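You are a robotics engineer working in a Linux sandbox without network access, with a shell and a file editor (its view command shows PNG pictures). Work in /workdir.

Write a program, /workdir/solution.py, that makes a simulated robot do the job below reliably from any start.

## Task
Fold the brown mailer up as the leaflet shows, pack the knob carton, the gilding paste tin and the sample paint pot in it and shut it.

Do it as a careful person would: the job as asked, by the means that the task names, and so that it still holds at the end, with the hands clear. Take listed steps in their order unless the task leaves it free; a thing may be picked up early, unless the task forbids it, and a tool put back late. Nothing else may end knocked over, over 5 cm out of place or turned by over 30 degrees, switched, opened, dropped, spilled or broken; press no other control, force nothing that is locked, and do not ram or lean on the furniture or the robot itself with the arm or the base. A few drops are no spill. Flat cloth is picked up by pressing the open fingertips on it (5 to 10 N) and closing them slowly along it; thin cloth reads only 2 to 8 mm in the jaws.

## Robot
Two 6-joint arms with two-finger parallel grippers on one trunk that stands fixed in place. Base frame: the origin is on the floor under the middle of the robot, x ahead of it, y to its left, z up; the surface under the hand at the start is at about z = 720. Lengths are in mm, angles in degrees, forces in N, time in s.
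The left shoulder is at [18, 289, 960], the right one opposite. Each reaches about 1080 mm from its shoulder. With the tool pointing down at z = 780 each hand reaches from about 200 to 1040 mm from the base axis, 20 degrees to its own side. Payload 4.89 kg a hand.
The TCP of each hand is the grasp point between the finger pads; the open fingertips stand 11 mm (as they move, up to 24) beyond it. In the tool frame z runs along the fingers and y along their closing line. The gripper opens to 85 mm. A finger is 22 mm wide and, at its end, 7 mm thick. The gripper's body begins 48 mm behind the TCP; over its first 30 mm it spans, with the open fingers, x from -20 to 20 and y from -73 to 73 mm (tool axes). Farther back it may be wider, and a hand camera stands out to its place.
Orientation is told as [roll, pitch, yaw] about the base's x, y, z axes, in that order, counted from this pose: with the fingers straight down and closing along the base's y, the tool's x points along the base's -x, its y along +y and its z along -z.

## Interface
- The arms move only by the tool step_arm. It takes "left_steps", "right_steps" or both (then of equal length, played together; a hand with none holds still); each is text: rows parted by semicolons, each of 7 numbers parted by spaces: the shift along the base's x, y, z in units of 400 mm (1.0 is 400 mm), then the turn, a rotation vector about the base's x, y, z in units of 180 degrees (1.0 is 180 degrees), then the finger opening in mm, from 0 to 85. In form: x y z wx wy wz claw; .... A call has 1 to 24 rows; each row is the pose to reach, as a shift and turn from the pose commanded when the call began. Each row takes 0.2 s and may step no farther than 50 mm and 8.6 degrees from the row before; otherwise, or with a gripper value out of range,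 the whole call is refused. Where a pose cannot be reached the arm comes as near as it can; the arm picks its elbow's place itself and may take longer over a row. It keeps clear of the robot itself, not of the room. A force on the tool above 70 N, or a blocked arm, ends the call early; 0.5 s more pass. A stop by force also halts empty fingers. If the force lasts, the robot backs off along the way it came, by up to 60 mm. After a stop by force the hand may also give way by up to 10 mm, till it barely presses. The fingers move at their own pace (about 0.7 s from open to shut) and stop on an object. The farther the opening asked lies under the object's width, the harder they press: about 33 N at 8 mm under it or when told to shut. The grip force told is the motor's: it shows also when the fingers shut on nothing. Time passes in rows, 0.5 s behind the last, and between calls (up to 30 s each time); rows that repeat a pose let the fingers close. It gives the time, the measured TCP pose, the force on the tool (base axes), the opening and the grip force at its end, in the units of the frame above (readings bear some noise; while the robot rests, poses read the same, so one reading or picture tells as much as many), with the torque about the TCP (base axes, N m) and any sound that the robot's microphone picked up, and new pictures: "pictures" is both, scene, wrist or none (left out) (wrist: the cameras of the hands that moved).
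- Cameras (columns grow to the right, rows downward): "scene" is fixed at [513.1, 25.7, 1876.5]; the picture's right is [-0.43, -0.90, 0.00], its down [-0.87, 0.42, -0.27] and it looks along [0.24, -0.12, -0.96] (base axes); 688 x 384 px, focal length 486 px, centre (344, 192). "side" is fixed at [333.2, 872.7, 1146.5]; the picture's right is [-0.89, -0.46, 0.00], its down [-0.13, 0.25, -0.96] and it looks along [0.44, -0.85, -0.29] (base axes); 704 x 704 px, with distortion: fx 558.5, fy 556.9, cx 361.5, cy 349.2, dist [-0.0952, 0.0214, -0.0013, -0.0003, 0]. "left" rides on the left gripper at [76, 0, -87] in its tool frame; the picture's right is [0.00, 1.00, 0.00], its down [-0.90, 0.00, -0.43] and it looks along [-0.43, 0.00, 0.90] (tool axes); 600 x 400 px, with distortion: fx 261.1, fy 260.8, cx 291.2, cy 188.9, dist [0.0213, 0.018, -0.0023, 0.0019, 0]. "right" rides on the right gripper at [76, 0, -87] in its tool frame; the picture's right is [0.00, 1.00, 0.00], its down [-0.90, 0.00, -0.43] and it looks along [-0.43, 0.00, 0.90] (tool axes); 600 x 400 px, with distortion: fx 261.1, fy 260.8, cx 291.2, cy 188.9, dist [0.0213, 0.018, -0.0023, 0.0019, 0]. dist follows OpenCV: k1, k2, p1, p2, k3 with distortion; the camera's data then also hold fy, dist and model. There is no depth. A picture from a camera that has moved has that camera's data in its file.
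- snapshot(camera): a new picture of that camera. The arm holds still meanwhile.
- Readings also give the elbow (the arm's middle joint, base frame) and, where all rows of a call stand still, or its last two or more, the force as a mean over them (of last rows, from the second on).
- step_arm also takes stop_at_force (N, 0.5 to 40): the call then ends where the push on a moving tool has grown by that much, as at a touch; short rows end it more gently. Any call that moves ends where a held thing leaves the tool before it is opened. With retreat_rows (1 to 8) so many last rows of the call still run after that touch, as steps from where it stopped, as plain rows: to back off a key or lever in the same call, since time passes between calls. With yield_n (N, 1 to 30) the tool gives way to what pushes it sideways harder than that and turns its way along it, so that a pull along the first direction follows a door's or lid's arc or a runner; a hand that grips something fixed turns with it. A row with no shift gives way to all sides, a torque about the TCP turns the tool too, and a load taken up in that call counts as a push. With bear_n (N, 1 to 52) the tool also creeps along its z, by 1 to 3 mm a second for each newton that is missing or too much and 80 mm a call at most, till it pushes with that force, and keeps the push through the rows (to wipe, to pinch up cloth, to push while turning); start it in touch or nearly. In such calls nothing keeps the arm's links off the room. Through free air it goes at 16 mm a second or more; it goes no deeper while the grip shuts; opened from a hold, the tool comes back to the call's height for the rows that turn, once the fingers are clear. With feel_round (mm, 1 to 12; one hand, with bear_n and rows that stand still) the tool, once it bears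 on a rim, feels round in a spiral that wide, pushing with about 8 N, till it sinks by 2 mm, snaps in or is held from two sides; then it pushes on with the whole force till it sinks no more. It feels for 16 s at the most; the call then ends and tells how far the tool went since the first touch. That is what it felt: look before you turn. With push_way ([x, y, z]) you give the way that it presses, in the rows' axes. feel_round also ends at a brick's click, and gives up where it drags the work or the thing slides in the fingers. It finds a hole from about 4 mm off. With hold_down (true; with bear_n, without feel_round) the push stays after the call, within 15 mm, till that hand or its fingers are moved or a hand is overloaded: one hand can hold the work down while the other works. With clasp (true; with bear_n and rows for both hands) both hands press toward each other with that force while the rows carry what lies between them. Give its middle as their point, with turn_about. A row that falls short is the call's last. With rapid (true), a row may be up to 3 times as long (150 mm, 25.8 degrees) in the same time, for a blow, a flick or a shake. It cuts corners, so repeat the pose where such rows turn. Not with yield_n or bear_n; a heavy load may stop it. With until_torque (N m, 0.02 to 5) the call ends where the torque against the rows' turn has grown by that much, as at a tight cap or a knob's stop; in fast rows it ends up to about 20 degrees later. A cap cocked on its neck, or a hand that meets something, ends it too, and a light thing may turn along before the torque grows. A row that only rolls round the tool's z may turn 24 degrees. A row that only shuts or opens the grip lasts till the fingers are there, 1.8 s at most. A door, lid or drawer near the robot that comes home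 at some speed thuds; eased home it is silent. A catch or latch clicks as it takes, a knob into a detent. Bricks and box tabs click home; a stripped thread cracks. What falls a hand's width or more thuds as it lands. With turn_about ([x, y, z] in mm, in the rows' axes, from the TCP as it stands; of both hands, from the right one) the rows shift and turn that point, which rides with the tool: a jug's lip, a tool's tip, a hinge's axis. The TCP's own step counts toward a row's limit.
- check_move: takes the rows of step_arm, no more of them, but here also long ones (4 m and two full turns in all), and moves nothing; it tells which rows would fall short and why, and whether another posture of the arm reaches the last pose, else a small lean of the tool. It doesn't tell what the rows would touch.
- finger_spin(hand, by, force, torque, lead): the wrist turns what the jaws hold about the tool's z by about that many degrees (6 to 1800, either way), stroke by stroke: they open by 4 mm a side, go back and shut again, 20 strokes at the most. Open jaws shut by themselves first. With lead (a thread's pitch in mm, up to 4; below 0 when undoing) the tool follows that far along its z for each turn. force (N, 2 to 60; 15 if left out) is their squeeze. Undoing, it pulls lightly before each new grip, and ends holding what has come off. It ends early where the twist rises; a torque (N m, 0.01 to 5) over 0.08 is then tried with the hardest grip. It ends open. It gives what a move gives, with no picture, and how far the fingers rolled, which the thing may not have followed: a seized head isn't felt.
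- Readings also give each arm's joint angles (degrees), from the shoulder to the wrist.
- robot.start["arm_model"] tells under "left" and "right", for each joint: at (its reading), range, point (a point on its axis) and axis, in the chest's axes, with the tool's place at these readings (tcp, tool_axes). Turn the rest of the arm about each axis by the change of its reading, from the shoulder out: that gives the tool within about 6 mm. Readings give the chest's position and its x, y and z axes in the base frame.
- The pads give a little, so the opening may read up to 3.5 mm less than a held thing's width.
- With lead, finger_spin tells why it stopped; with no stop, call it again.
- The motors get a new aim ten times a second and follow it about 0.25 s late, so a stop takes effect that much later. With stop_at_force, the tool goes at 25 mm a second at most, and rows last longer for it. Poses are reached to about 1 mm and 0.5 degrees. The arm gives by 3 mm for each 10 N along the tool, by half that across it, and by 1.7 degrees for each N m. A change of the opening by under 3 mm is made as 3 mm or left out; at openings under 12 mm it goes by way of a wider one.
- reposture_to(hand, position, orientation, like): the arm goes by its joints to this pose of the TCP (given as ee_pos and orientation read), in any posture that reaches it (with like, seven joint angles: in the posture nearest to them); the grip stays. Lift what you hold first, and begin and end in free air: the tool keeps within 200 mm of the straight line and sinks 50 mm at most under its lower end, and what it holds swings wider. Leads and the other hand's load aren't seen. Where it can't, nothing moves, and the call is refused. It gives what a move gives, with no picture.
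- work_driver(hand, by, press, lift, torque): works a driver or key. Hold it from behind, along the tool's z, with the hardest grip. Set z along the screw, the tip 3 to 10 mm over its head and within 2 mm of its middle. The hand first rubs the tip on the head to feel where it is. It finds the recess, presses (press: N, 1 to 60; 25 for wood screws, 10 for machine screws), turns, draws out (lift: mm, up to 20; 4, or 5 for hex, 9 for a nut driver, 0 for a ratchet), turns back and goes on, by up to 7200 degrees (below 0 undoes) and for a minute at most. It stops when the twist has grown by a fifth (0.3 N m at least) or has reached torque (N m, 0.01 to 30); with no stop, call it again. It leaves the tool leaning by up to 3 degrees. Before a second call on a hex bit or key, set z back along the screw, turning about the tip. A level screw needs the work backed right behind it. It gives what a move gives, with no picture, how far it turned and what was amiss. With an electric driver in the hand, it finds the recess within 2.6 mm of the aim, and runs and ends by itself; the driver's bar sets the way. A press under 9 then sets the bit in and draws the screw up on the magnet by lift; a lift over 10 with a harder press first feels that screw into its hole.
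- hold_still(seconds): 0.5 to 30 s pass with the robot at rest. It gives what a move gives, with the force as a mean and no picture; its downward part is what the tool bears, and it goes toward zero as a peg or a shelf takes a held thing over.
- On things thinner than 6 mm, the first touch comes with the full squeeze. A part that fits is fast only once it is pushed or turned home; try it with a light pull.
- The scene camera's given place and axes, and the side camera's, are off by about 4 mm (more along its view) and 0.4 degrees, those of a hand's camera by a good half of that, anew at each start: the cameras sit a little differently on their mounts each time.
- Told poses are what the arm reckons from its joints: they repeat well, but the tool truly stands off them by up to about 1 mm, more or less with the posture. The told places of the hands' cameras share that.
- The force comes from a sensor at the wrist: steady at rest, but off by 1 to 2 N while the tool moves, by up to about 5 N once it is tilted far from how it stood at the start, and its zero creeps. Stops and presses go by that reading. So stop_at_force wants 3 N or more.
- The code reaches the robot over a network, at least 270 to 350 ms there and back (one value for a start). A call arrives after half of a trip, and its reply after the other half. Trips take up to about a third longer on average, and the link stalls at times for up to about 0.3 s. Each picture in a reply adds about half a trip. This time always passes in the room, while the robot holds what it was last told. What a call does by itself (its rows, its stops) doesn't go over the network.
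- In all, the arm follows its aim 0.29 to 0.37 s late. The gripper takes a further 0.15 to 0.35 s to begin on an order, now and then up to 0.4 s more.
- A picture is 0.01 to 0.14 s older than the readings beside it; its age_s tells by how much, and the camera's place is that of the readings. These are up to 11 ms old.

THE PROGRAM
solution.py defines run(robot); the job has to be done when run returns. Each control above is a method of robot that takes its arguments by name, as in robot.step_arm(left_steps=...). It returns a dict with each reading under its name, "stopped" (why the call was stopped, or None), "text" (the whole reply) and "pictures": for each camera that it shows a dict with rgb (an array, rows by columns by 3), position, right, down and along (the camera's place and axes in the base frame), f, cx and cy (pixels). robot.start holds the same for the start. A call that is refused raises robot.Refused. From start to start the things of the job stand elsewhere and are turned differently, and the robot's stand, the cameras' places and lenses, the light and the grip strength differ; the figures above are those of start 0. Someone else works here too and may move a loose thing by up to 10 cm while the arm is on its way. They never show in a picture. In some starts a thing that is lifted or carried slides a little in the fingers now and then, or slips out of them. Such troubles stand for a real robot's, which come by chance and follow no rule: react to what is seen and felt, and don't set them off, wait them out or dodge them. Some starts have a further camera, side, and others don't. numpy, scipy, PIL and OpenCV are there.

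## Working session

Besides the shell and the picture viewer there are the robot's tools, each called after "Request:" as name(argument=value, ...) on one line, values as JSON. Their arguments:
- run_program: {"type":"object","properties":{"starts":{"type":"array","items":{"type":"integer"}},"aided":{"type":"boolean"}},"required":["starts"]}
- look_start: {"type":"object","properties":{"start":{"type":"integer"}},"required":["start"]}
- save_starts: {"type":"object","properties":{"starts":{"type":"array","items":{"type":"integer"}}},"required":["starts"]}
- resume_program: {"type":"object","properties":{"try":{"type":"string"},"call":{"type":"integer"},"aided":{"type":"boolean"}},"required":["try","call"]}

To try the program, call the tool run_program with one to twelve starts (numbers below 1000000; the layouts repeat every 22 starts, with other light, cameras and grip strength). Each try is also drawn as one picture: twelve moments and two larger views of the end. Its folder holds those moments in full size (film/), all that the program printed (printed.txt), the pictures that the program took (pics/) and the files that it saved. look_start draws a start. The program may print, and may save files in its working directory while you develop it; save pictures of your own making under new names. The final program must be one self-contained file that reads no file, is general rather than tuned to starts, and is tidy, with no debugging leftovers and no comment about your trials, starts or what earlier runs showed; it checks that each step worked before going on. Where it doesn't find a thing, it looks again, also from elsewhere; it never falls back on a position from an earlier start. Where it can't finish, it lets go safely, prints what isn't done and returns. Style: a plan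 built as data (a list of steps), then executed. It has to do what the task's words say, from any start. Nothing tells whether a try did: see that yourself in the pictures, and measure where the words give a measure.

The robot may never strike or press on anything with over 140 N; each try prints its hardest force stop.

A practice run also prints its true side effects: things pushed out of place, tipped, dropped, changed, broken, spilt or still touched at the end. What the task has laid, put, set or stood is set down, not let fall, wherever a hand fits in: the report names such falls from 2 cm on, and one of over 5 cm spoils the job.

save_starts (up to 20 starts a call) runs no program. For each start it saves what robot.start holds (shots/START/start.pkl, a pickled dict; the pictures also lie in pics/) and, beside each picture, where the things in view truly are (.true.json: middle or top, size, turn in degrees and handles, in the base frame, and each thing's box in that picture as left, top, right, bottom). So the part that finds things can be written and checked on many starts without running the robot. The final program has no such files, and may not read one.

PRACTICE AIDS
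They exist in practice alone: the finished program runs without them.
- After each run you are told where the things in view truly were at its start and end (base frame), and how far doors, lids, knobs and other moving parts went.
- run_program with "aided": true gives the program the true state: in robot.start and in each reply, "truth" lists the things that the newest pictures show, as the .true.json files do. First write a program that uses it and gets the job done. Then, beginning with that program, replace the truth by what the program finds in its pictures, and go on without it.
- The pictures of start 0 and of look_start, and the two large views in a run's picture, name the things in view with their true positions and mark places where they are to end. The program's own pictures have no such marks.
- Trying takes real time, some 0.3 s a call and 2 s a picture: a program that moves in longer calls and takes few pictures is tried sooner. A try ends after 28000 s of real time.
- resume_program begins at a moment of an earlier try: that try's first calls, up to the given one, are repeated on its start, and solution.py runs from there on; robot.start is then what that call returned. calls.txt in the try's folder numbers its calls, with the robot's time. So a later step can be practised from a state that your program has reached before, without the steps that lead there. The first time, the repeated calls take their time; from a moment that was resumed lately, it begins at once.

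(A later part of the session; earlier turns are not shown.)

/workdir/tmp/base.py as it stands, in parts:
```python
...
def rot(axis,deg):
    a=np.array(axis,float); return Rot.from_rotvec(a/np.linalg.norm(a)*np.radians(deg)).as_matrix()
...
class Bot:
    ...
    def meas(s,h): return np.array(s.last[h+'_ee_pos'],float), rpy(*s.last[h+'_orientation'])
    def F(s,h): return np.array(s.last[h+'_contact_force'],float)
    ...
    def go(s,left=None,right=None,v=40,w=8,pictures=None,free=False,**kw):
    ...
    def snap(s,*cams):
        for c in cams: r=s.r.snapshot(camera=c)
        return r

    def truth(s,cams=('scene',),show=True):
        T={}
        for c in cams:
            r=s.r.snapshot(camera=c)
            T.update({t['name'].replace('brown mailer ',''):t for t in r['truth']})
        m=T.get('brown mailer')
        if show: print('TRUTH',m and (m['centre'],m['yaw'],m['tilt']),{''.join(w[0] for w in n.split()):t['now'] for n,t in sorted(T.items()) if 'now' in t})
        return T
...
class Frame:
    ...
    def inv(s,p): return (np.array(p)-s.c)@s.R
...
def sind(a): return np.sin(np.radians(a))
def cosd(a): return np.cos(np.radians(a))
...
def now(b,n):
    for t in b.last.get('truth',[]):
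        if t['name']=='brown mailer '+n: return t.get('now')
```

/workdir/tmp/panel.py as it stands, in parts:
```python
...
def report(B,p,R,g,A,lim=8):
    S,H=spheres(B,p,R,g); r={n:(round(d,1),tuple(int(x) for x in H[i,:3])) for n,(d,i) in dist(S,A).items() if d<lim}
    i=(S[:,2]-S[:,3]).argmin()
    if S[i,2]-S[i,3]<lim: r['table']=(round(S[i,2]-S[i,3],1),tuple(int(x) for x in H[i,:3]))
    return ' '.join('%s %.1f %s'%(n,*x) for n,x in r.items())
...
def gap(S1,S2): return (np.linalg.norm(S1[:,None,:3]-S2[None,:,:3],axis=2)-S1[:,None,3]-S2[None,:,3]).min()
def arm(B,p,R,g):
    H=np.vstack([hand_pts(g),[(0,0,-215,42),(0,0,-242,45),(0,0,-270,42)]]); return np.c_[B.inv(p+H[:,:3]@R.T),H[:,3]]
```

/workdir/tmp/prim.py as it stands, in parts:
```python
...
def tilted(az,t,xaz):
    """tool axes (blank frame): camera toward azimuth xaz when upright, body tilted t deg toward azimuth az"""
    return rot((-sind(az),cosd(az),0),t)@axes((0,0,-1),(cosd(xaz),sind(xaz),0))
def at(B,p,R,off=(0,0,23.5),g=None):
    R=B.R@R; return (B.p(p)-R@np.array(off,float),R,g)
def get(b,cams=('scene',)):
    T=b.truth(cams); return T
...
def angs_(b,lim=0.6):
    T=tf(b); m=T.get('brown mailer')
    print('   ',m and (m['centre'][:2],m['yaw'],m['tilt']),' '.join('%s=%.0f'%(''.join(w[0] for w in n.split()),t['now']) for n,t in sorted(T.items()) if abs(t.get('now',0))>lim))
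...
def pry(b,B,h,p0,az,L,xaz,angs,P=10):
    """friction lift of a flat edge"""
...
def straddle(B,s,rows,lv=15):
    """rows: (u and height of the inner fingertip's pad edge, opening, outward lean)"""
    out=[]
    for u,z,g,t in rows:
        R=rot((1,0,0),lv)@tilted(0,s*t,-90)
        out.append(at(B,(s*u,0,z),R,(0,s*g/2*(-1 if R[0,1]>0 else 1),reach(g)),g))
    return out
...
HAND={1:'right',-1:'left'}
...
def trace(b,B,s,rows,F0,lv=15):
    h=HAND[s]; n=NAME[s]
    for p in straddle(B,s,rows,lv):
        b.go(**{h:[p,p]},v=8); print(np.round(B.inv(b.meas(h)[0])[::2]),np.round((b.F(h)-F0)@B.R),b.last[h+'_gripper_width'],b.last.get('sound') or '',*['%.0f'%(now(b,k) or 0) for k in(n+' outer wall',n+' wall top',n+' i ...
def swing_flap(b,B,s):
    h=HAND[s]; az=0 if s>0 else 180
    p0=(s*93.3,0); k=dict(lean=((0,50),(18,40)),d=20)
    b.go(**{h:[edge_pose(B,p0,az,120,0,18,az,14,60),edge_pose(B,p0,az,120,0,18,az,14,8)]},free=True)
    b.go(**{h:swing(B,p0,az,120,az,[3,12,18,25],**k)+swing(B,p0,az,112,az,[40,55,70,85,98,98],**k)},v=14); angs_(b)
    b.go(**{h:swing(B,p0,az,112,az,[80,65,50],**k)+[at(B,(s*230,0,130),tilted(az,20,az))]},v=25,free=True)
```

Request:
resume_program(try="036_start0", call=101, aided=true)

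```text
start 0: the program ran to its end; ended at 287 s after 16 calls; force stops 0; side effects: order box left inner is still touched; picture: runs/037_start0/film.png
truly, at the start (base frame, mm): brown mailer middle [739.0, -103.0, 721.0], turned -107.0 degrees; knob carton middle [803.0, -414.0, 743.0], turned 97.0 degrees; brown mailer inside top [743.0, -104.0, 723.0], turned -107.0 degrees; gilding paste tin middle [719.0, -425.0, 739.0], turned 97.0 degrees; sample paint pot middle [635.0, -436.0, 745.0], turned 97.0 degrees; brown mailer left front ear middle [693.0, 32.0, 721.0], turned to -0.0 degrees (shut 90.0, open 0.0); brown mailer left wall top middle [785.0, 45.0, 721.0], turned to 0.0 degrees (shut 90.0, open 0.0); brown mailer left inner wall middle [795.0, 75.0, 721.0], turned to 0.0 degrees (shut 90.0, open 0.0); brown mailer left outer wall middle [776.0, 14.0, 721.0], turned to -0.0 degrees (shut 90.0, open 0.0); brown mailer front wall middle [658.0, -78.0, 721.0], turned to 0.0 degrees (shut 90.0, open 0.0); brown mailer right inner wall middle [683.0, -281.0, 721.0], turned to 0.0 degrees (shut 90.0, open 0.0); brown mailer left back ear middle [854.0, -19.0, 721.0], turned to 0.0 degrees (shut 90.0, open 0.0); order board middle [719.0, -425.0, 724.0], turned 97.0 degrees; brown mailer right wall top middle [692.0, -251.0, 721.0], turned to 0.0 degrees (shut 90.0, open 0.0); brown mailer right front ear middle [624.0, -187.0, 721.0], turned to -0.0 degrees (shut 90.0, open 0.0); brown mailer right outer wall middle [702.0, -220.0, 721.0], turned to -0.0 degrees (shut 90.0, open 0.0)
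truly, at the end (base frame, mm): brown mailer middle [550.0, 11.0, 721.0], turned -91.0 degrees; knob carton middle [803.0, -414.0, 743.0], turned 97.0 degrees; brown mailer inside top [554.0, 11.0, 723.0], turned -91.0 degrees; gilding paste tin middle [719.0, -425.0, 739.0], turned 97.0 degrees; sample paint pot middle [635.0, -436.0, 745.0], turned 97.0 degrees; brown mailer left inner wall middle [551.0, 85.0, 759.0], turned to 91.6 degrees (shut 90.0, open 0.0); brown mailer left wall top middle [551.0, 103.0, 781.0], turned to 59.4 degrees (shut 90.0, open 0.0); brown mailer left outer wall middle [551.0, 105.0, 751.0], turned to 88.3 degrees (shut 90.0, open 0.0); brown mailer left front ear middle [514.0, 101.0, 753.0], turned to 89.1 degrees (shut 90.0, open 0.0); brown mailer left back ear middle [587.0, 101.0, 753.0], turned to 89.1 degrees (shut 90.0, open 0.0); brown mailer front wall middle [489.0, 11.0, 750.0], turned to 80.3 degrees (shut 90.0, open 0.0); brown mailer back wall middle [611.0, 10.0, 750.0], turned to 80.3 degrees (shut 90.0, open 0.0); brown mailer left lid wing middle [628.0, 113.0, 834.0], turned to -1.2 degrees (shut 90.0, open 0.0); brown mailer right front ear middle [512.0, -83.0, 753.0], turned to 81.4 degrees (shut 90.0, open 0.0); brown mailer right lid wing middle [626.0, -93.0, 834.0], turned to -0.1 degrees (shut 90.0, open 0.0); brown mailer lid middle [626.0, 10.0, 833.0], turned to -0.9 degrees (shut 90.0, open 0.0)
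truly, parts that move: brown mailer left front ear turns from 90 (shut) to 0 (open) degrees: -0 at the start, -0 to 91.5 on the way, 89.1 at the end; brown mailer left wall top turns from 90 (shut) to 0 (open) degrees: 0 at the start, -0.7 to 76.1 on the way, 59.4 at the end; brown mailer left inner wall turns from 90 (shut) to 0 (open) degrees: 0 at the start, 0 to 110.8 on the way, 91.6 at the end; brown mailer left outer wall turns from 90 (shut) to 0 (open) degrees: -0 at the start, -0 to 90.5 on the way, 88.3 at the end; brown mailer front wall turns from 90 (shut) to 0 (open) degrees: 0 at the start, 0 to 92.4 on the way, 80.3 at the end; brown mailer right inner wall turns from 90 (shut) to 0 (open) degrees: 0 at the start, 0 to 0 on the way, 0 at the end; brown mailer left back ear turns from 90 (shut) to 0 (open) degrees: 0 at the start, 0 to 91.5 on the way, 89.1 at the end; brown mailer right wall top turns from 90 (shut) to 0 (open) degrees: 0 at the start, 0 to 0.5 on the way, 0.5 at the end
[-84.  82.] [1. 0. 4.] 46.4  89 64 38 0 0
[-85.  76.] [1. 1. 5.] 40.8  88 71 44 0 0
    ([541.0, 2.0], -90.0, 0) bw=81 fw=81 lbe=90 lfe=89 liw=40 llw=-1 low=87 lwt=76 l=-1 rfe=81
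[-86.  72.] [0. 2. 4.] 31.6  87 75 51 81 81
[-87.  68.] [-1. -0.  5.] 24.8  89 73 67 81 81
[-89.  64.] [-2.  0.  5.] 18.9  90 71 85 81 81
[-90.  59.] [-2. -0.  6.] 16.0  90 71 95 81 81
[-91.  53.] [-3. -0.  5.] 13.3  90 71 103 82 82
[-90.  52.] [-4. -1. 10.] 11.6  90 69 107 82 82
lean
4 [ 0. -5. 12.] 10.0 None    ([550.0, 2.0], -90.0, 0) bw=82 fw=82 lbe=90 lfe=90 liw=111 llw=-1 low=90 lwt=69 rbe=78 rfe=81
8 [-3. -2. 13.] 12.1 None    ([551.0, 2.0], -90.0, 0) bw=82 fw=82 lbe=90 lfe=90 liw=110 llw=-1 low=90 lwt=70 rbe=78 rfe=81
12 [-1. -3. 15.] 14.8 None    ([551.0, 2.0], -90.0, 0) bw=82 fw=82 lbe=90 lfe=90 liw=109 llw=-1 low=90 lwt=71 rbe=78 rfe=81
16 [-2. -4. 17.] 18.0 None    ([551.0, 2.0], -90.0, 0) bw=83 fw=83 lbe=90 lfe=90 liw=107 llw=-1 low=90 lwt=73 rbe=78 rfe=81
   >> ["left hand out of reach, approached as far as the arm can: row 1 (row 1: the arm can't take that pose from this posture; short by 0.0 mm and 4.0 degree"]
    ([550.0, 11.0], -91.0, 0) bw=80 fw=80 lbe=89 lfe=89 liw=92 llw=-1 low=88 lwt=59 l=-1 rfe=81
```

```bash
cd /workdir/tmp; cat > g3.py <<'E'
exec(open('base.py').read()); exec(open('prim.py').read())
from panel import *
B=Frame((0,0),0)
def tipp(u,v,z,t,lv): return at(B,(u,v,z),rot((1,0,0),lv)@tilted(0,t,-90),g=0)
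A=dict(fw=84,bw=84,lfe=90,lbe=90,rfe=82,rbe=78,low=90,lwt=90,liw=90)
for L in (tipp(-83,-25,64,-5,20),tipp(-83,-20,64,-10,15),tipp(-83,0,64,0,15)):
  print('L',report(B,*L,A))
  for t,v,lv in ((55,15,12),(60,20,14),(65,15,10),(60,10,8)):
    for u,z in((-45,58),(-56,28),(-79,18)):
        R=tipp(u,v,z,t,lv); print('   ',t,v,lv,u,z,'gap %.0f'%gap(arm(B,*L),arm(B,*R)),report(B,*R,A,5))
E
python g3.py
```

```text
L lfe 2.6 (7, 3, 21) low 2.9 (7, 3, 21) lwt -1.2 (7, 3, 21) liw 0.3 (7, 3, 21)
    55 15 12 -45 58 gap 33 l -3.0 (-55, 0, -110) rlw 4.3 (-55, 0, -110)
    55 15 12 -56 28 gap 32 l -6.1 (-55, 0, -110)
    55 15 12 -79 18 gap 19 fw 0.8 (84, 0, -104) l -7.1 (-55, 0, -110) liw 2.4 (7, 3, 21)
    60 20 14 -45 58 gap 40 l -8.1 (-55, 0, -110) rlw -3.8 (-55, 0, -110)
    60 20 14 -56 28 gap 41 fw -5.0 (84, 0, -104) l -11.3 (-55, 0, -110) rlw 3.7 (-55, 0, -110)
    60 20 14 -79 18 gap 27 base 1.9 (8, -55, -64) fw -9.0 (84, 0, -104) l -12.3 (-55, 0, -110) liw 2.8 (7, 3, 21) table 4.9 (8, -55, -64)
    65 15 10 -45 58 gap 37 l -11.6 (-55, 0, -110) rlw -9.9 (-55, 0, -110)
    65 15 10 -56 28 gap 42 base 3.5 (8, -55, -64) fw -6.7 (84, 0, -104) l -14.8 (-55, 0, -110) rfe 3.7 (18, -24, -112) rbe 3.0 (-18, -24, -112) rlw -2.5 (-55, 0, -110)
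    65 15 10 -79 18 gap 30 base -6.5 (8, -55, -64) fw -8.8 (84, 0, -104) bw 3.6 (-55, 0, -110) l -15.8 (-55, 0, -110) liw 3.2 (7, 3, 21) table -3.5 (8, -55, -64)
    60 10 8 -45 58 gap 34 l -6.6 (-55, 0, -110) rlw -2.6 (-55, 0, -110)
    60 10 8 -56 28 gap 38 l -9.7 (-55, 0, -110) rlw 4.4 (-55, 0, -110)
    60 10 8 -79 18 gap 24 base 2.6 (8, -55, -64) fw -0.9 (84, 0, -104) l -10.7 (-55, 0, -110) liw 2.8 (7, 3, 21)
L lfe 4.8 (7, 3, 21) low 3.0 (7, 3, 21) lwt -0.9 (7, 3, 21) liw 0.6 (7, 3, 21)
    55 15 12 -45 58 gap 32 l -3.0 (-55, 0, -110) rlw 4.3 (-55, 0, -110)
    55 15 12 -56 28 gap 33 l -6.1 (-55, 0, -110)
    55 15 12 -79 18 gap 18 fw 0.8 (84, 0, -104) l -7.1 (-55, 0, -110) liw 2.4 (7, 3, 21)
    60 20 14 -45 58 gap 37 l -8.1 (-55, 0, -110) rlw -3.8 (-55, 0, -110)
    60 20 14 -56 28 gap 41 fw -5.0 (84, 0, -104) l -11.3 (-55, 0, -110) rlw 3.7 (-55, 0, -110)
    60 20 14 -79 18 gap 24 base 1.9 (8, -55, -64) fw -9.0 (84, 0, -104) l -12.3 (-55, 0, -110) liw 2.8 (7, 3, 21) table 4.9 (8, -55, -64)
    65 15 10 -45 58 gap 35 l -11.6 (-55, 0, -110) rlw -9.9 (-55, 0, -110)
    65 15 10 -56 28 gap 39 base 3.5 (8, -55, -64) fw -6.7 (84, 0, -104) l -14.8 (-55, 0, -110) rfe 3.7 (18, -24, -112) rbe 3.0 (-18, -24, -112) rlw -2.5 (-55, 0, -110)
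    65 15 10 -79 18 gap 28 base -6.5 (8, -55, -64) fw -8.8 (84, 0, -104) bw 3.6 (-55, 0, -110) l -15.8 (-55, 0, -110) liw 3.2 (7, 3, 21) table -3.5 (8, -55, -64)
    60 10 8 -45 58 gap 32 l -6.6 (-55, 0, -110) rlw -2.6 (-55, 0, -110)
    60 10 8 -56 28 gap 36 l -9.7 (-55, 0, -110) rlw 4.4 (-55, 0, -110)
    60 10 8 -79 18 gap 22 base 2.6 (8, -55, -64) fw -0.9 (84, 0, -104) l -10.7 (-55, 0, -110) liw 2.8 (7, 3, 21)
L low 3.6 (7, 3, 21) lwt -0.3 (7, 3, 21) liw 1.2 (7, 3, 21)
    55 15 12 -45 58 gap 8 l -3.0 (-55, 0, -110) rlw 4.3 (-55, 0, -110)
    55 15 12 -56 28 gap 14 l -6.1 (-55, 0, -110)
    55 15 12 -79 18 gap 4 fw 0.8 (84, 0, -104) l -7.1 (-55, 0, -110) liw 2.4 (7, 3, 21)
    60 20 14 -45 58 gap 17 l -8.1 (-55, 0, -110) rlw -3.8 (-55, 0, -110)
    60 20 14 -56 28 gap 24 fw -5.0 (84, 0, -104) l -11.3 (-55, 0, -110) rlw 3.7 (-55, 0, -110)
    60 20 14 -79 18 gap 13 base 1.9 (8, -55, -64) fw -9.0 (84, 0, -104) l -12.3 (-55, 0, -110) liw 2.8 (7, 3, 21) table 4.9 (8, -55, -64)
    65 15 10 -45 58 gap 25 l -11.6 (-55, 0, -110) rlw -9.9 (-55, 0, -110)
    65 15 10 -56 28 gap 32 base 3.5 (8, -55, -64) fw -6.7 (84, 0, -104) l -14.8 (-55, 0, -110) rfe 3.7 (18, -24, -112) rbe 3.0 (-18, -24, -112) rlw -2.5 (-55, 0, -110)
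    65 15 10 -79 18 gap 20 base -6.5 (8, -55, -64) fw -8.8 (84, 0, -104) bw 3.6 (-55, 0, -110) l -15.8 (-55, 0, -110) liw 3.2 (7, 3, 21) table -3.5 (8, -55, -64)
    60 10 8 -45 58 gap 16 l -6.6 (-55, 0, -110) rlw -2.6 (-55, 0, -110)
    60 10 8 -56 28 gap 22 l -9.7 (-55, 0, -110) rlw 4.4 (-55, 0, -110)
    60 10 8 -79 18 gap 11 base 2.6 (8, -55, -64) fw -0.9 (84, 0, -104) l -10.7 (-55, 0, -110) liw 2.8 (7, 3, 21)
```

```bash
cd /workdir; cat > tmp/p7.py <<'E'
def run(robot):
    b=Bot(robot)
    B=Frame((541.3,2.1),-90.1)
    def tipp(u,v,z,t,lv): return at(B,(u,v,z),rot((1,0,0),lv)@tilted(0,t,-90),g=0)
    def show(h): print(h[0],np.round(B.inv(b.meas(h)[0]+b.meas(h)[1]@[0,0,23.5])),np.round(b.F(h)@B.R),b.last.get('sound') or '',(b.last['stopped'] or '')[:30],*['%.0f'%(now(b,k) or 0) for k in('left outer wall','left wall top','left inner wall','front wall','back wall')])
    b.cmd['left']=straddle(B,-1,[(58,70,50,0)])[0][:2]; b.grip={'left':50,'right':17}
    b.go(left=straddle(B,-1,[(58,72,50,0),(70,72,25,0),(83,71,0,0),(83,71,0,0)])+[tipp(-86,-20,70,-8,15),tipp(-84,-20,62,-8,15),tipp(-83,-20,58,-8,15)],v=6); show('left')
    p=b.meas('right')[0]; b.go(right=[(p+[0,0,15],),(None,None,30)],v=10,free=True); b.go(right=[(p+[-30,-30,60],None,0)],free=True); show('left')
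    for z in (55,52):
        b.go(left=[tipp(-83,-20,z,-8,15)]*2); show('left')
    b.go(right=[tipp(10,10,100,52,12),tipp(-42,10,60,52,12)],free=True); show('right')
    for u,z in((-46,42),(-54,28),(-66,20),(-76,18),(-80,18),(-83,18),(-87,18)):
        b.go(right=[tipp(u,10,z,52,12)]*2,v=8); show('right')
    b.snap('left','right')
    b.go(right=[tipp(-50,10,25,52,12),tipp(0,10,100,52,12)],v=20,free=True); show('right')
    b.go(left=[tipp(-83,-20,100,-8,15)],v=10); show('left'); angs_(b)
    b.snap('right','scene')
E
cat tmp/base.py tmp/prim.py tmp/p7.py > solution.py
```

```text
(no output)
```

Request:
resume_program(try="036_start0", call=101, aided=true)

```text
start 0: the program ran to its end; ended at 290 s after 19 calls; force stops 0; side effects: none; picture: runs/038_start0/film.png
truly, at the start (base frame, mm): brown mailer middle [739.0, -103.0, 721.0], turned -107.0 degrees; knob carton middle [803.0, -414.0, 743.0], turned 97.0 degrees; brown mailer inside top [743.0, -104.0, 723.0], turned -107.0 degrees; gilding paste tin middle [719.0, -425.0, 739.0], turned 97.0 degrees; sample paint pot middle [635.0, -436.0, 745.0], turned 97.0 degrees; brown mailer left front ear middle [693.0, 32.0, 721.0], turned to -0.0 degrees (shut 90.0, open 0.0); brown mailer left wall top middle [785.0, 45.0, 721.0], turned to 0.0 degrees (shut 90.0, open 0.0); brown mailer left inner wall middle [795.0, 75.0, 721.0], turned to 0.0 degrees (shut 90.0, open 0.0); brown mailer left outer wall middle [776.0, 14.0, 721.0], turned to -0.0 degrees (shut 90.0, open 0.0); brown mailer front wall middle [658.0, -78.0, 721.0], turned to 0.0 degrees (shut 90.0, open 0.0); brown mailer right inner wall middle [683.0, -281.0, 721.0], turned to 0.0 degrees (shut 90.0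, open 0.0); brown mailer left back ear middle [854.0, -19.0, 721.0], turned to 0.0 degrees (shut 90.0, open 0.0); order board middle [719.0, -425.0, 724.0], turned 97.0 degrees; brown mailer right wall top middle [692.0, -251.0, 721.0], turned to 0.0 degrees (shut 90.0, open 0.0); brown mailer right front ear middle [624.0, -187.0, 721.0], turned to -0.0 degrees (shut 90.0, open 0.0); brown mailer right outer wall middle [702.0, -220.0, 721.0], turned to -0.0 degrees (shut 90.0, open 0.0)
truly, at the end (base frame, mm): brown mailer middle [549.0, 44.0, 721.0], turned -83.0 degrees; knob carton middle [803.0, -414.0, 743.0], turned 97.0 degrees; brown mailer inside top [553.0, 45.0, 723.0], turned -83.0 degrees; gilding paste tin middle [719.0, -425.0, 739.0], turned 97.0 degrees; sample paint pot middle [635.0, -436.0, 745.0], turned 97.0 degrees; brown mailer left inner wall middle [534.0, 156.0, 796.0], turned to 27.0 degrees (shut 90.0, open 0.0); brown mailer left front ear middle [496.0, 129.0, 756.0], turned to 86.4 degrees (shut 90.0, open 0.0); brown mailer right front ear middle [518.0, -61.0, 755.0], turned to 64.4 degrees (shut 90.0, open 0.0); brown mailer right back ear middle [608.0, -44.0, 757.0], turned to 77.5 degrees (shut 90.0, open 0.0); brown mailer front wall middle [484.0, 36.0, 749.0], turned to 71.1 degrees (shut 90.0, open 0.0); brown mailer left wall top middle [532.0, 173.0, 769.0], turned to 48.9 degrees (shut 90.0, open 0.0); brown mailer left outer wall middle [534.0, 155.0, 744.0], turned to 49.9 degrees (shut 90.0, open 0.0); brown mailer left back ear middle [584.0, 142.0, 758.0], turned to 83.7 degrees (shut 90.0, open 0.0); brown mailer right lid wing middle [671.0, -44.0, 822.0], turned to -0.1 degrees (shut 90.0, open 0.0); brown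 mailer back wall middle [618.0, 53.0, 747.0], turned to 62.3 degrees (shut 90.0, open 0.0); brown mailer right outer wall middle [564.0, -77.0, 722.0], turned to 0.3 degrees (shut 90.0, open 0.0)
truly, parts that move: brown mailer left front ear turns from 90 (shut) to 0 (open) degrees: -0 at the start, -0 to 91.2 on the way, 86.4 at the end; brown mailer left wall top turns from 90 (shut) to 0 (open) degrees: 0 at the start, 0 to 85.6 on the way, 48.9 at the end; brown mailer left inner wall turns from 90 (shut) to 0 (open) degrees: 0 at the start, 0 to 55.7 on the way, 27 at the end; brown mailer left outer wall turns from 90 (shut) to 0 (open) degrees: -0 at the start, -0 to 90.3 on the way, 49.9 at the end; brown mailer front wall turns from 90 (shut) to 0 (open) degrees: 0 at the start, 0 to 92.1 on the way, 71.1 at the end; brown mailer right inner wall turns from 90 (shut) to 0 (open) degrees: 0 at the start, 0 to 0 on the way, 0 at the end; brown mailer left back ear turns from 90 (shut) to 0 (open) degrees: 0 at the start, 0 to 91.2 on the way, 83.7 at the end; brown mailer right wall top turns from 90 (shut) to 0 (open) degrees: 0 at the start, 0 to 0.5 on the way, 0.5 at the end
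l [-84. -18.  65.] [-4.  0. 19.]   87 79 15 0 0
l [-83. -18.  65.] [-3. -1. 19.]   88 80 14 92 0
l [-83. -18.  65.] [-3. -1. 23.]   88 80 14 92 0
l [-83. -18.  65.] [-4. -2. 30.]   88 80 13 92 0
r [-39.  11.  59.] [ 8.  1. -6.]   87 81 20 82 81
r [-49.  10.  43.] [-1. -2. -2.]   88 84 38 82 82
r [-57.   9.  29.] [-1. -2. -3.]   88 86 56 83 83
r [-69.   9.  21.] [-1. -2. -4.]   86 75 45 81 81
r [-79.   9.  19.] [ 0. -3. -5.]   86 73 44 81 81
r [-82.  10.  19.] [-0. -2. -4.]   85 73 43 81 81
r [-86.  10.  19.] [-1. -0. -4.]   85 72 43 81 81
r [-89.  10.  19.] [ 2.  1. -4.]   85 72 43 80 80
r [ -3.   9. 101.] [-2. -2. -3.]   85 72 43 80 80
l [-83. -19. 100.] [ 0. -1. -1.]   50 49 27 71 62
    ([549.0, 44.0], -83.0, 0) bw=62 fw=71 lbe=84 lfe=86 liw=27 low=50 lwt=49 rbe=78 rfe=64
```

```bash
cd /workdir; cat > tmp/p7.py <<'E'
def run(robot):
    b=Bot(robot)
    B=Frame((541.3,2.1),-90.1)
    b.cmd['left']=straddle(B,-1,[(58,70,50,0)])[0][:2]; b.grip={'left':50,'right':17}; F0=np.array([-0.8,-0.3,0])
    b.go(right=[(None,None,24)]*3); print(b.F('right'),b.last['right_gripper_width']); b.truth()
    trace(b,B,-1,[(50,60,52,0),(50,50,52,0),(54,40,48,0),(62,30,38,0),(70,24,28,0),(76,22,22,0),(80,22,18,0),(83,22,14,0),(90,22,0,0),(90,22,0,0)],F0)
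    b.truth(('left','scene'))
    b.go(left=[(None,None,40)]*3); angs_(b)
    b.go(left=straddle(B,-1,[(70,90,40,0)]),free=True); angs_(b)
    b.snap('left')
E
cat tmp/base.py tmp/prim.py tmp/p7.py > solution.py
```

```text
(no output)
```

Request:
resume_program(try="036_start0", call=101, aided=true)

```text
start 0: the program ran to its end; ended at 287 s after 17 calls; force stops 0; side effects: order box right back ear is still touched; order box right front ear is still touched; order box right dust is still touched; picture: runs/039_start0/film.png
truly, at the start (base frame, mm): brown mailer middle [739.0, -103.0, 721.0], turned -107.0 degrees; knob carton middle [803.0, -414.0, 743.0], turned 97.0 degrees; brown mailer inside top [743.0, -104.0, 723.0], turned -107.0 degrees; gilding paste tin middle [719.0, -425.0, 739.0], turned 97.0 degrees; sample paint pot middle [635.0, -436.0, 745.0], turned 97.0 degrees; brown mailer left front ear middle [693.0, 32.0, 721.0], turned to -0.0 degrees (shut 90.0, open 0.0); brown mailer left wall top middle [785.0, 45.0, 721.0], turned to 0.0 degrees (shut 90.0, open 0.0); brown mailer left inner wall middle [795.0, 75.0, 721.0], turned to 0.0 degrees (shut 90.0, open 0.0); brown mailer left outer wall middle [776.0, 14.0, 721.0], turned to -0.0 degrees (shut 90.0, open 0.0); brown mailer front wall middle [658.0, -78.0, 721.0], turned to 0.0 degrees (shut 90.0, open 0.0); brown mailer right inner wall middle [683.0, -281.0, 721.0], turned to 0.0 degrees (shut 90.0, open 0.0); brown mailer left back ear middle [854.0, -19.0, 721.0], turned to 0.0 degrees (shut 90.0, open 0.0); order board middle [719.0, -425.0, 724.0], turned 97.0 degrees; brown mailer right wall top middle [692.0, -251.0, 721.0], turned to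 0.0 degrees (shut 90.0, open 0.0); brown mailer right front ear middle [624.0, -187.0, 721.0], turned to -0.0 degrees (shut 90.0, open 0.0); brown mailer right outer wall middle [702.0, -220.0, 721.0], turned to -0.0 degrees (shut 90.0, open 0.0)
truly, at the end (base frame, mm): brown mailer middle [542.0, 2.0, 722.0], turned -90.0 degrees; knob carton middle [803.0, -414.0, 743.0], turned 97.0 degrees; brown mailer inside top [546.0, 2.0, 723.0], turned -90.0 degrees; gilding paste tin middle [719.0, -425.0, 739.0], turned 97.0 degrees; sample paint pot middle [635.0, -436.0, 745.0], turned 97.0 degrees; brown mailer right back ear middle [572.0, -92.0, 748.0], turned to 80.9 degrees (shut 90.0, open 0.0); brown mailer right front ear middle [510.0, -90.0, 748.0], turned to 83.6 degrees (shut 90.0, open 0.0); brown mailer left wall top middle [542.0, 98.0, 782.0], turned to 52.5 degrees (shut 90.0, open 0.0); brown mailer left lid wing middle [598.0, 105.0, 836.0], turned to -1.4 degrees (shut 90.0, open 0.0); brown mailer right outer wall middle [541.0, -120.0, 722.0], turned to 0.2 degrees (shut 90.0, open 0.0); brown mailer left inner wall middle [542.0, 74.0, 765.0], turned to 83.8 degrees (shut 90.0, open 0.0); brown mailer right lid wing middle [597.0, -101.0, 835.0], turned to -0.3 degrees (shut 90.0, open 0.0); brown mailer left outer wall middle [542.0, 98.0, 751.0], turned to 85.3 degrees (shut 90.0, open 0.0); brown mailer left front ear middle [511.0, 93.0, 749.0], turned to 89.3 degrees (shut 90.0, open 0.0); brown mailer right wall top middle [541.0, -153.0, 722.0], turned to 0.5 degrees (shut 90.0, open 0.0); brown mailer left back ear middle [572.0, 92.0, 749.0], turned to 89.3 degrees (shut 90.0, open 0.0)
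truly, parts that move: brown mailer left front ear turns from 90 (shut) to 0 (open) degrees: -0 at the start, -0 to 90 on the way, 89.3 at the end; brown mailer left wall top turns from 90 (shut) to 0 (open) degrees: 0 at the start, 0 to 68.8 on the way, 52.5 at the end; brown mailer left inner wall turns from 90 (shut) to 0 (open) degrees: 0 at the start, 0 to 112.2 on the way, 83.8 at the end; brown mailer left outer wall turns from 90 (shut) to 0 (open) degrees: -0 at the start, -0 to 90.3 on the way, 85.3 at the end; brown mailer front wall turns from 90 (shut) to 0 (open) degrees: 0 at the start, 0 to 0 on the way, 0 at the end; brown mailer right inner wall turns from 90 (shut) to 0 (open) degrees: 0 at the start, 0 to 0 on the way, 0 at the end; brown mailer left back ear turns from 90 (shut) to 0 (open) degrees: 0 at the start, 0 to 89.8 on the way, 89.3 at the end; brown mailer right wall top turns from 90 (shut) to 0 (open) degrees: 0 at the start, 0 to 0.5 on the way, 0.5 at the end
[-1.3 -1.2 13.1] 26.9
TRUTH ([541.0, 2.0, 721.0], -90.0, 0) {'lbe': 89.7, 'lfe': 89.9, 'liw': 28.7, 'llw': -2.1, 'low': 90.1, 'lwt': 57.0, 'rbe': 80.5, 'rfe': 83.5, 'rlw': -0.3, 'row': 0.0, 'rwt': 0.5}
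[-76.  80.] [-1. -1.  3.] 50.8  90 63 36 0 0
[-76.  70.] [-2. -0.  4.] 51.2  90 67 45 0 0
[-78.  60.] [-0.  1.  3.] 48.5  90 68 59 0 0
[-81.  51.] [ 0. -1.  2.] 38.4  90 68 76 0 0
[-84.  46.] [1. 0. 2.] 27.5  90 69 89 0 0
[-87.  44.] [ 2. -1.  1.] 21.9  90 69 97 0 0
[-88.  44.] [ 1.  0. -0.] 18.4  90 69 102 0 0
[-89.  44.] [ 1. -0. -0.] 14.5  90 69 106 0 0
[-90.  44.] [-3. -1.  0.] 9.2  90 69 111 0 0
[-90.  44.] [-3. -0.  0.] 9.2  90 68 112 0 0
TRUTH ([542.0, 2.0, 722.0], -90.0, 0) {'lbe': 89.6, 'lfe': 89.6, 'liw': 112.2, 'llw': -1.4, 'low': 90.1, 'lwt': 67.8, 'rbe': 80.8, 'rfe': 83.5, 'rlw': -0.3, 'row': 0.2, 'rwt': 0.5}
    ([542.0, 2.0], -90.0, 0) lbe=90 lfe=90 liw=97 llw=-1 low=89 lwt=60 rbe=81 rfe=84
    ([542.0, 2.0], -90.0, 0) lbe=89 lfe=89 liw=85 llw=-1 low=85 lwt=52 rbe=81 rfe=84
```

```bash
cd /workdir; python - <<'E'
s=open('tmp/p7.py').read()
s=s.replace("""b.go(right=[(None,None,24)]*3); print(b.F('right'),b.last['right_gripper_width']); b.truth()""","""p=b.meas('right')[0]
    for dz,g in((3,17),(6,21),(8,24)):
        b.go(right=[(p+[0,0,dz],None,g)]*2); print(b.F('right'),b.last['right_gripper_width'],b.last['right_ee_pos']); T=b.truth(('side','right'),False); print([(k,T[k]['now']) for k in('front wall','back wall','lid') if k in T],[T[k]['centre'] for k in('right front ear','right back ear') if k in T])""")
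open('tmp/p7.py','w').write(s)
E
cat tmp/base.py tmp/prim.py tmp/p7.py > solution.py
```

```text
(no output)
```

Request:
resume_program(try="036_start0", call=101, aided=true)

```text
start 0: the program ran to its end; ended at 290 s after 24 calls; force stops 0; side effects: order box right front ear is still touched; order box right back ear is still touched; picture: runs/040_start0/film.png
truly, at the start (base frame, mm): brown mailer middle [739.0, -103.0, 721.0], turned -107.0 degrees; knob carton middle [803.0, -414.0, 743.0], turned 97.0 degrees; brown mailer inside top [743.0, -104.0, 723.0], turned -107.0 degrees; gilding paste tin middle [719.0, -425.0, 739.0], turned 97.0 degrees; sample paint pot middle [635.0, -436.0, 745.0], turned 97.0 degrees; brown mailer left front ear middle [693.0, 32.0, 721.0], turned to -0.0 degrees (shut 90.0, open 0.0); brown mailer left wall top middle [785.0, 45.0, 721.0], turned to 0.0 degrees (shut 90.0, open 0.0); brown mailer left inner wall middle [795.0, 75.0, 721.0], turned to 0.0 degrees (shut 90.0, open 0.0); brown mailer left outer wall middle [776.0, 14.0, 721.0], turned to -0.0 degrees (shut 90.0, open 0.0); brown mailer front wall middle [658.0, -78.0, 721.0], turned to 0.0 degrees (shut 90.0, open 0.0); brown mailer right inner wall middle [683.0, -281.0, 721.0], turned to 0.0 degrees (shut 90.0, open 0.0); brown mailer left back ear middle [854.0, -19.0, 721.0], turned to 0.0 degrees (shut 90.0, open 0.0); order board middle [719.0, -425.0, 724.0], turned 97.0 degrees; brown mailer right wall top middle [692.0, -251.0, 721.0], turned to 0.0 degrees (shut 90.0, open 0.0); brown mailer right front ear middle [624.0, -187.0, 721.0], turned to -0.0 degrees (shut 90.0, open 0.0); brown mailer right outer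 wall middle [702.0, -220.0, 721.0], turned to -0.0 degrees (shut 90.0, open 0.0)
truly, at the end (base frame, mm): brown mailer middle [542.0, 4.0, 721.0], turned -90.0 degrees; knob carton middle [803.0, -414.0, 743.0], turned 97.0 degrees; brown mailer inside top [546.0, 4.0, 723.0], turned -90.0 degrees; gilding paste tin middle [719.0, -425.0, 739.0], turned 97.0 degrees; sample paint pot middle [635.0, -436.0, 745.0], turned 97.0 degrees; brown mailer right back ear middle [574.0, -93.0, 749.0], turned to 75.8 degrees (shut 90.0, open 0.0); brown mailer left wall top middle [542.0, 94.0, 780.0], turned to 76.5 degrees (shut 90.0, open 0.0); brown mailer right front ear middle [510.0, -90.0, 749.0], turned to 80.3 degrees (shut 90.0, open 0.0); brown mailer left lid wing middle [600.0, 107.0, 835.0], turned to -1.3 degrees (shut 90.0, open 0.0); brown mailer right outer wall middle [541.0, -119.0, 722.0], turned to 0.2 degrees (shut 90.0, open 0.0); brown mailer right lid wing middle [599.0, -100.0, 835.0], turned to -0.4 degrees (shut 90.0, open 0.0); brown mailer left inner wall middle [542.0, 90.0, 753.0], turned to 102.6 degrees (shut 90.0, open 0.0); brown mailer left outer wall middle [542.0, 97.0, 751.0], turned to 89.7 degrees (shut 90.0, open 0.0); brown mailer left front ear middle [511.0, 94.0, 749.0], turned to 89.5 degrees (shut 90.0, open 0.0); brown mailer right wall top middle [541.0, -151.0, 722.0], turned to 0.5 degrees (shut 90.0, open 0.0); brown mailer lid middle [599.0, 3.0, 834.0], turned to -0.8 degrees (shut 90.0, open 0.0)
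truly, parts that move: brown mailer left front ear turns from 90 (shut) to 0 (open) degrees: -0 at the start, -0 to 90 on the way, 89.5 at the end; brown mailer left wall top turns from 90 (shut) to 0 (open) degrees: 0 at the start, 0 to 98.3 on the way, 76.5 at the end; brown mailer left inner wall turns from 90 (shut) to 0 (open) degrees: 0 at the start, 0 to 110.2 on the way, 102.6 at the end; brown mailer left outer wall turns from 90 (shut) to 0 (open) degrees: -0 at the start, -0 to 90.4 on the way, 89.7 at the end; brown mailer front wall turns from 90 (shut) to 0 (open) degrees: 0 at the start, 0 to 0 on the way, 0 at the end; brown mailer right inner wall turns from 90 (shut) to 0 (open) degrees: 0 at the start, 0 to 0 on the way, 0 at the end; brown mailer left back ear turns from 90 (shut) to 0 (open) degrees: 0 at the start, 0 to 90 on the way, 89.5 at the end; brown mailer right wall top turns from 90 (shut) to 0 (open) degrees: 0 at the start, 0 to 0.5 on the way, 0.5 at the end
[-0.1 -0.8 12.8] 17.7 [544.0, -92.2, 785.4]
[] [[511.0, -90.0, 748.0], [573.0, -92.0, 748.0]]
[ 0.3 -0.4  5.7] 21.9 [543.0, -92.5, 785.5]
[] [[510.0, -90.0, 748.0], [573.0, -92.0, 749.0]]
[-0.3 -2.4  5.2] 24.5 [542.9, -92.5, 787.6]
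[] [[509.0, -90.0, 749.0], [574.0, -92.0, 750.0]]
[-76.  80.] [-2.  0.  2.] 50.8  90 67 32 0 0
[-76.  69.] [-1.  0.  2.] 50.8  90 79 33 0 0
[-78.  59.] [-0. -0.  1.] 47.6  90 93 32 0 0
[-81.  52.] [-0.  1.  3.] 38.1  88 98 43 0 0
[-84.  46.] [ 1. -0.  1.] 28.4  89 98 57 0 0
[-87.  45.] [ 1. -1.  1.] 21.2  89 90 73 0 0
[-88.  44.] [3. 0. 1.] 21.2  89 89 75 0 0
[-90.  45.] [-0.  1.  3.] 17.7  89 78 91 0 0
[-92.  45.] [-5. -1.  3.] 9.2  90 70 110 0 0
[-91.  45.] [-5. -1.  3.] 9.2  90 70 110 0 0
TRUTH ([542.0, 4.0, 721.0], -90.0, 0) {'lbe': 89.8, 'lfe': 89.8, 'liw': 110.1, 'llw': -1.3, 'low': 90.3, 'lwt': 70.0, 'rbe': 75.8, 'rfe': 80.3, 'rlw': -0.4, 'row': 0.2, 'rwt': 0.5}
    ([542.0, 4.0], -90.0, 0) lbe=90 lfe=90 liw=103 llw=-1 low=90 lwt=76 rbe=76 rfe=80
    ([542.0, 4.0], -90.0, 0) lbe=90 lfe=90 liw=103 llw=-1 low=90 lwt=76 rbe=76 rfe=80
```

```bash
cd /workdir; tail -2 runs/040_start0/calls.txt; cat > tmp/p7.py <<'E'
def run(robot):
    b=Bot(robot)
    B=Frame((542,4),-90.1)
    b.grip={'left':40,'right':24}
    def tipp(u,v,z,t,lv): return at(B,(u,v,z),rot((1,0,0),lv)@tilted(0,t,-90),g=0)
    b.go(left=[tipp(-90,0,90,0,12),tipp(-90,0,70,0,12)],free=True)
    for z in (62,58,54,50):
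        b.go(left=[tipp(-90,0,z,0,12)]*2,v=4); print(b.F('left'),b.last.get('sound'),end=''); angs_(b)
    print(list(b.last)); print(b.last['text'][-600:])
    b.go(left=[tipp(-90,0,100,0,12)],free=True); angs_(b)
    p=b.meas('right')[0]; b.go(right=[(p+[0,0,15],None,35)],v=10,free=True); b.go(right=[(p+[-30,-100,120],None,0)],free=True)
    b.go(left=[tipp(-120,0,160,0,0)],free=True); b.truth(('left','scene'))
E
cat tmp/base.py tmp/prim.py tmp/p7.py > solution.py
```

```text
124 289.1 s step_arm
125 289.5 s snapshot
```

Request:
resume_program(try="040_start0", call=125, aided=true)

```text
start 0: the program ran to its end; ended at 305 s after 11 calls; force stops 0; side effects: none; picture: runs/041_start0/film.png
truly, at the start (base frame, mm): brown mailer middle [739.0, -103.0, 721.0], turned -107.0 degrees; knob carton middle [803.0, -414.0, 743.0], turned 97.0 degrees; brown mailer inside top [743.0, -104.0, 723.0], turned -107.0 degrees; gilding paste tin middle [719.0, -425.0, 739.0], turned 97.0 degrees; sample paint pot middle [635.0, -436.0, 745.0], turned 97.0 degrees; brown mailer left front ear middle [693.0, 32.0, 721.0], turned to -0.0 degrees (shut 90.0, open 0.0); brown mailer left wall top middle [785.0, 45.0, 721.0], turned to 0.0 degrees (shut 90.0, open 0.0); brown mailer left inner wall middle [795.0, 75.0, 721.0], turned to 0.0 degrees (shut 90.0, open 0.0); brown mailer left outer wall middle [776.0, 14.0, 721.0], turned to -0.0 degrees (shut 90.0, open 0.0); brown mailer front wall middle [658.0, -78.0, 721.0], turned to 0.0 degrees (shut 90.0, open 0.0); brown mailer right inner wall middle [683.0, -281.0, 721.0], turned to 0.0 degrees (shut 90.0, open 0.0); brown mailer left back ear middle [854.0, -19.0, 721.0], turned to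 0.0 degrees (shut 90.0, open 0.0); order board middle [719.0, -425.0, 724.0], turned 97.0 degrees; brown mailer right wall top middle [692.0, -251.0, 721.0], turned to 0.0 degrees (shut 90.0, open 0.0); brown mailer right front ear middle [624.0, -187.0, 721.0], turned to -0.0 degrees (shut 90.0, open 0.0); brown mailer right outer wall middle [702.0, -220.0, 721.0], turned to -0.0 degrees (shut 90.0, open 0.0)
truly, at the end (base frame, mm): brown mailer middle [541.0, 4.0, 721.0], turned -90.0 degrees; knob carton middle [803.0, -414.0, 743.0], turned 97.0 degrees; brown mailer inside top [545.0, 4.0, 723.0], turned -90.0 degrees; gilding paste tin middle [719.0, -425.0, 739.0], turned 97.0 degrees; sample paint pot middle [635.0, -436.0, 745.0], turned 97.0 degrees; brown mailer left lid wing middle [600.0, 107.0, 835.0], turned to -1.3 degrees (shut 90.0, open 0.0); brown mailer left wall top middle [541.0, 94.0, 779.0], turned to 90.5 degrees (shut 90.0, open 0.0); brown mailer tuck flap middle [600.0, 3.0, 915.0], turned to 0.0 degrees (shut 90.0, open 0.0); brown mailer right lid wing middle [598.0, -100.0, 835.0], turned to -0.4 degrees (shut 90.0, open 0.0); brown mailer lid middle [599.0, 3.0, 834.0], turned to -0.8 degrees (shut 90.0, open 0.0); brown mailer left outer wall middle [541.0, 97.0, 751.0], turned to 89.5 degrees (shut 90.0, open 0.0); brown mailer left inner wall middle [541.0, 90.0, 751.0], turned to 88.8 degrees (shut 90.0, open 0.0); brown mailer right inner wall middle [539.0, -183.0, 722.0], turned to 0.0 degrees (shut 90.0, open 0.0); brown mailer right front ear middle [508.0, -90.0, 749.0], turned to 80.2 degrees (shut 90.0, open 0.0); brown mailer right wall top middle [540.0, -151.0, 722.0], turned to 0.5 degrees (shut 90.0, open 0.0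); brown mailer right back ear middle [573.0, -92.0, 749.0], turned to 75.6 degrees (shut 90.0, open 0.0)
truly, parts that move: brown mailer left front ear turns from 90 (shut) to 0 (open) degrees: -0 at the start, -0 to 90 on the way, 89.5 at the end; brown mailer left wall top turns from 90 (shut) to 0 (open) degrees: 0 at the start, 0 to 98.3 on the way, 90.5 at the end; brown mailer left inner wall turns from 90 (shut) to 0 (open) degrees: 0 at the start, 0 to 110.2 on the way, 88.8 at the end; brown mailer left outer wall turns from 90 (shut) to 0 (open) degrees: -0 at the start, -0 to 90.4 on the way, 89.5 at the end; brown mailer front wall turns from 90 (shut) to 0 (open) degrees: 0 at the start, 0 to 90.6 on the way, 90.6 at the end; brown mailer right inner wall turns from 90 (shut) to 0 (open) degrees: 0 at the start, 0 to 0 on the way, 0 at the end; brown mailer left back ear turns from 90 (shut) to 0 (open) degrees: 0 at the start, 0 to 90 on the way, 89.5 at the end; brown mailer right wall top turns from 90 (shut) to 0 (open) degrees: 0 at the start, 0 to 0.5 on the way, 0.5 at the end
   >> ['heard: click, click']
[-1.4 -0.1  4.3] None    ([542.0, 4.0], -90.0, 0) lbe=90 lfe=90 liw=99 llw=-1 low=90 lwt=81 rbe=76 rfe=80
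[-2.7  0.2 11.5] None    ([542.0, 4.0], -90.0, 0) lbe=90 lfe=90 liw=99 llw=-1 low=90 lwt=81 rbe=76 rfe=80
[-5.1 -0.3 20. ] None    ([542.0, 4.0], -90.0, 0) lbe=90 lfe=90 liw=95 llw=-1 low=90 lwt=86 rbe=76 rfe=80
[-4.4 -0.7 27.7] None    ([542.0, 4.0], -90.0, 0) lbe=90 lfe=90 liw=89 llw=-1 low=90 lwt=91 rbe=76 rfe=80
['stopped', 'text', 'time', 'left_ee_pos', 'left_orientation', 'left_contact_force', 'left_ft_torque', 'left_gripper_width', 'left_grasp_force', 'left_joint angles', 'left_elbow', 'right_ee_pos', 'right_orientation', 'right_contact_force', 'right_ft_torque', 'right_gripper_width', 'right_grasp_force', 'right_joint angles', 'right_elbow', "left joints allow a turn about the tool's z of", 'chest position', 'chest axes', 'stops so far', 'truth', 'pictures']
les: [22.7, 26.8, 0.0, 117.1, 155.1, 94.0, 22.6]
left_elbow: [234.0, 339.9, 1339.1]
right_ee_pos: [542.8, -92.9, 787.8]
right_orientation: [-10.0, -0.2, 89.7]
right_contact_force: [-0.2, -1.6, 4.8]
right_ft_torque: [0.18, -0.11, 0.03]
right_gripper_width: 24.0
right_grasp_force: 0.1
right_joint angles: [22.4, 29.4, 0.0, 115.6, 154.3, 93.7, -67.6]
right_elbow: [250.1, -334.1, 1330.1]
left joints allow a turn about the tool's z of: [190.0, -150.0]
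chest position: [-0.6, -0.0, 959.9]
chest axes: [[1.0, 0.0, 0.0007], [0.0, 1.0, 0.0001], [-0.0007, -0.0001, 1.0]]
stops so far: 1, the hardest at 70 N
    ([541.0, 4.0], -90.0, 0) lbe=90 lfe=90 liw=89 llw=-1 low=90 lwt=90 rbe=76 rfe=80
TRUTH ([541.0, 4.0, 721.0], -90.0, 0) {'lbe': 89.5, 'liw': 88.8, 'llw': -1.3, 'low': 89.5, 'lwt': 90.5, 'l': -0.8, 'rfe': 80.2, 'riw': 0.0, 'rlw': -0.4, 'rwt': 0.5, 'tf': 0.0}
```

```bash
cd /workdir; tail -2 runs/041_start0/calls.txt; cat >> tmp/prim.py <<'E'
def tipp(B,u,v,z,t,lv,g=0): return at(B,(u,v,z),rot((1,0,0),lv)@tilted(0,t,-90),g=g)
def shear(B,s,t,lv=15):
    R=rot((1,0,0),lv)@tilted(0,-s*t,-90); g=9+36*sind(t)
    return at(B,(s*94.8,-36*sind(lv),22+36*cosd(lv)-t/8),R,(0,s*(1 if R[0,1]>0 else -1)*g/2,23.5-36),0)
def pinch_hold(b,B,s,n=25):
    h=HAND[s]
    b.go(**{h:[tipp(B,s*90,0,90,0,15,36),tipp(B,s*90,0,24,0,15,36)]},free=True)
    b.go(**{h:[(None,None,0)]}); print('pinch',b.last[h+'_gripper_width'],b.F(h))
    b.go(**{h:[(None,)]*3},bear_n=n,hold_down=True,push_way=[0,0,-1]); print('bear',b.F(h),b.last[h+'_ee_pos'])
E
cat > tmp/p7.py <<'E'
def run(robot):
    b=Bot(robot)
    B=Frame((541,4),-90.3); b.grip={'left':0,'right':0}
    pinch_hold(b,B,-1)
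    s=1; h='right'
    pry(b,B,h,(s*154.6,0),0,58.9,0,range(5,56,5),P=14)
    swing_flap(b,B,1)
    b.go(right=straddle(B,1,[(200,130,0,25),(190,78,0,25)]),free=True); F0=b.F('right')
    trace(b,B,1,[(100,75,0,10),(86,68,0,0),(82,58,0,0)],F0) if 0 else None
    b.go(right=straddle(B,1,[(150,77,0,25),(120,76,0,20),(100,75,0,10),(89,73,0,3),(86,68,0,0),(83,62,0,0)]),v=8)
    trace(b,B,1,[(82,58,0,0),(78,62,0,0),(68,69,0,0),(58,70,50,0),(50,60,52,0),(50,50,52,0),(54,40,48,0),(62,30,38,0),(70,24,28,0),(78,22,20,0),(90,22,0,0)],F0)
    for t in (4,8,12):
        p=shear(B,1,t); b.go(right=[p,p],v=8); print(t,np.round((b.F(h)-F0)@B.R),b.last['right_gripper_width'],b.last.get('heard'),end=''); angs_(b)
    b.go(right=[(None,None,40)]*3); angs_(b)
    b.go(right=[tipp(B,90,0,85,0,12,40),tipp(B,90,0,75,0,12),tipp(B,90,0,70,0,12)],free=True)
    b.go(right=[tipp(B,90,0,50,0,12)]*2,v=4); print(b.F(h),b.last.get('heard'),end=''); angs_(b)
    b.go(right=[tipp(B,90,0,100,0,12),tipp(B,200,0,200,0,0)],free=True)
    b.go(left=[(None,None,40)]*3); b.go(left=[tipp(B,-90,0,100,0,12,40),tipp(B,-200,0,200,0,0)],free=True); b.truth()
E
cat tmp/base.py tmp/prim.py tmp/p7.py > solution.py; cd tmp; python - <<'E'
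exec(open('base.py').read()); exec(open('prim.py').read())
B=Frame((0,0),0)
for s in(1,-1):
  for t in(0,12):
    p=shear(B,s,t); g=9+36*sind(t)
    print([B.inv(p[0]+p[1]@[0,y,23.5]).round(1) for y in(-g/2,g/2)])
E
```

```text
135 304.5 s snapshot
136 305.0 s snapshot
[array([94.8,  0. , 22. ]), array([85.8, -0. , 22. ])]
[array([102.3,  -0.2,  21.3]), array([86.2,  0.7, 17.9])]
[array([-85.8,   0. ,  22. ]), array([-94.8,   0. ,  22. ])]
[array([-86.2,   0.7,  17.9]), array([-102.3,   -0.2,   21.3])]
```

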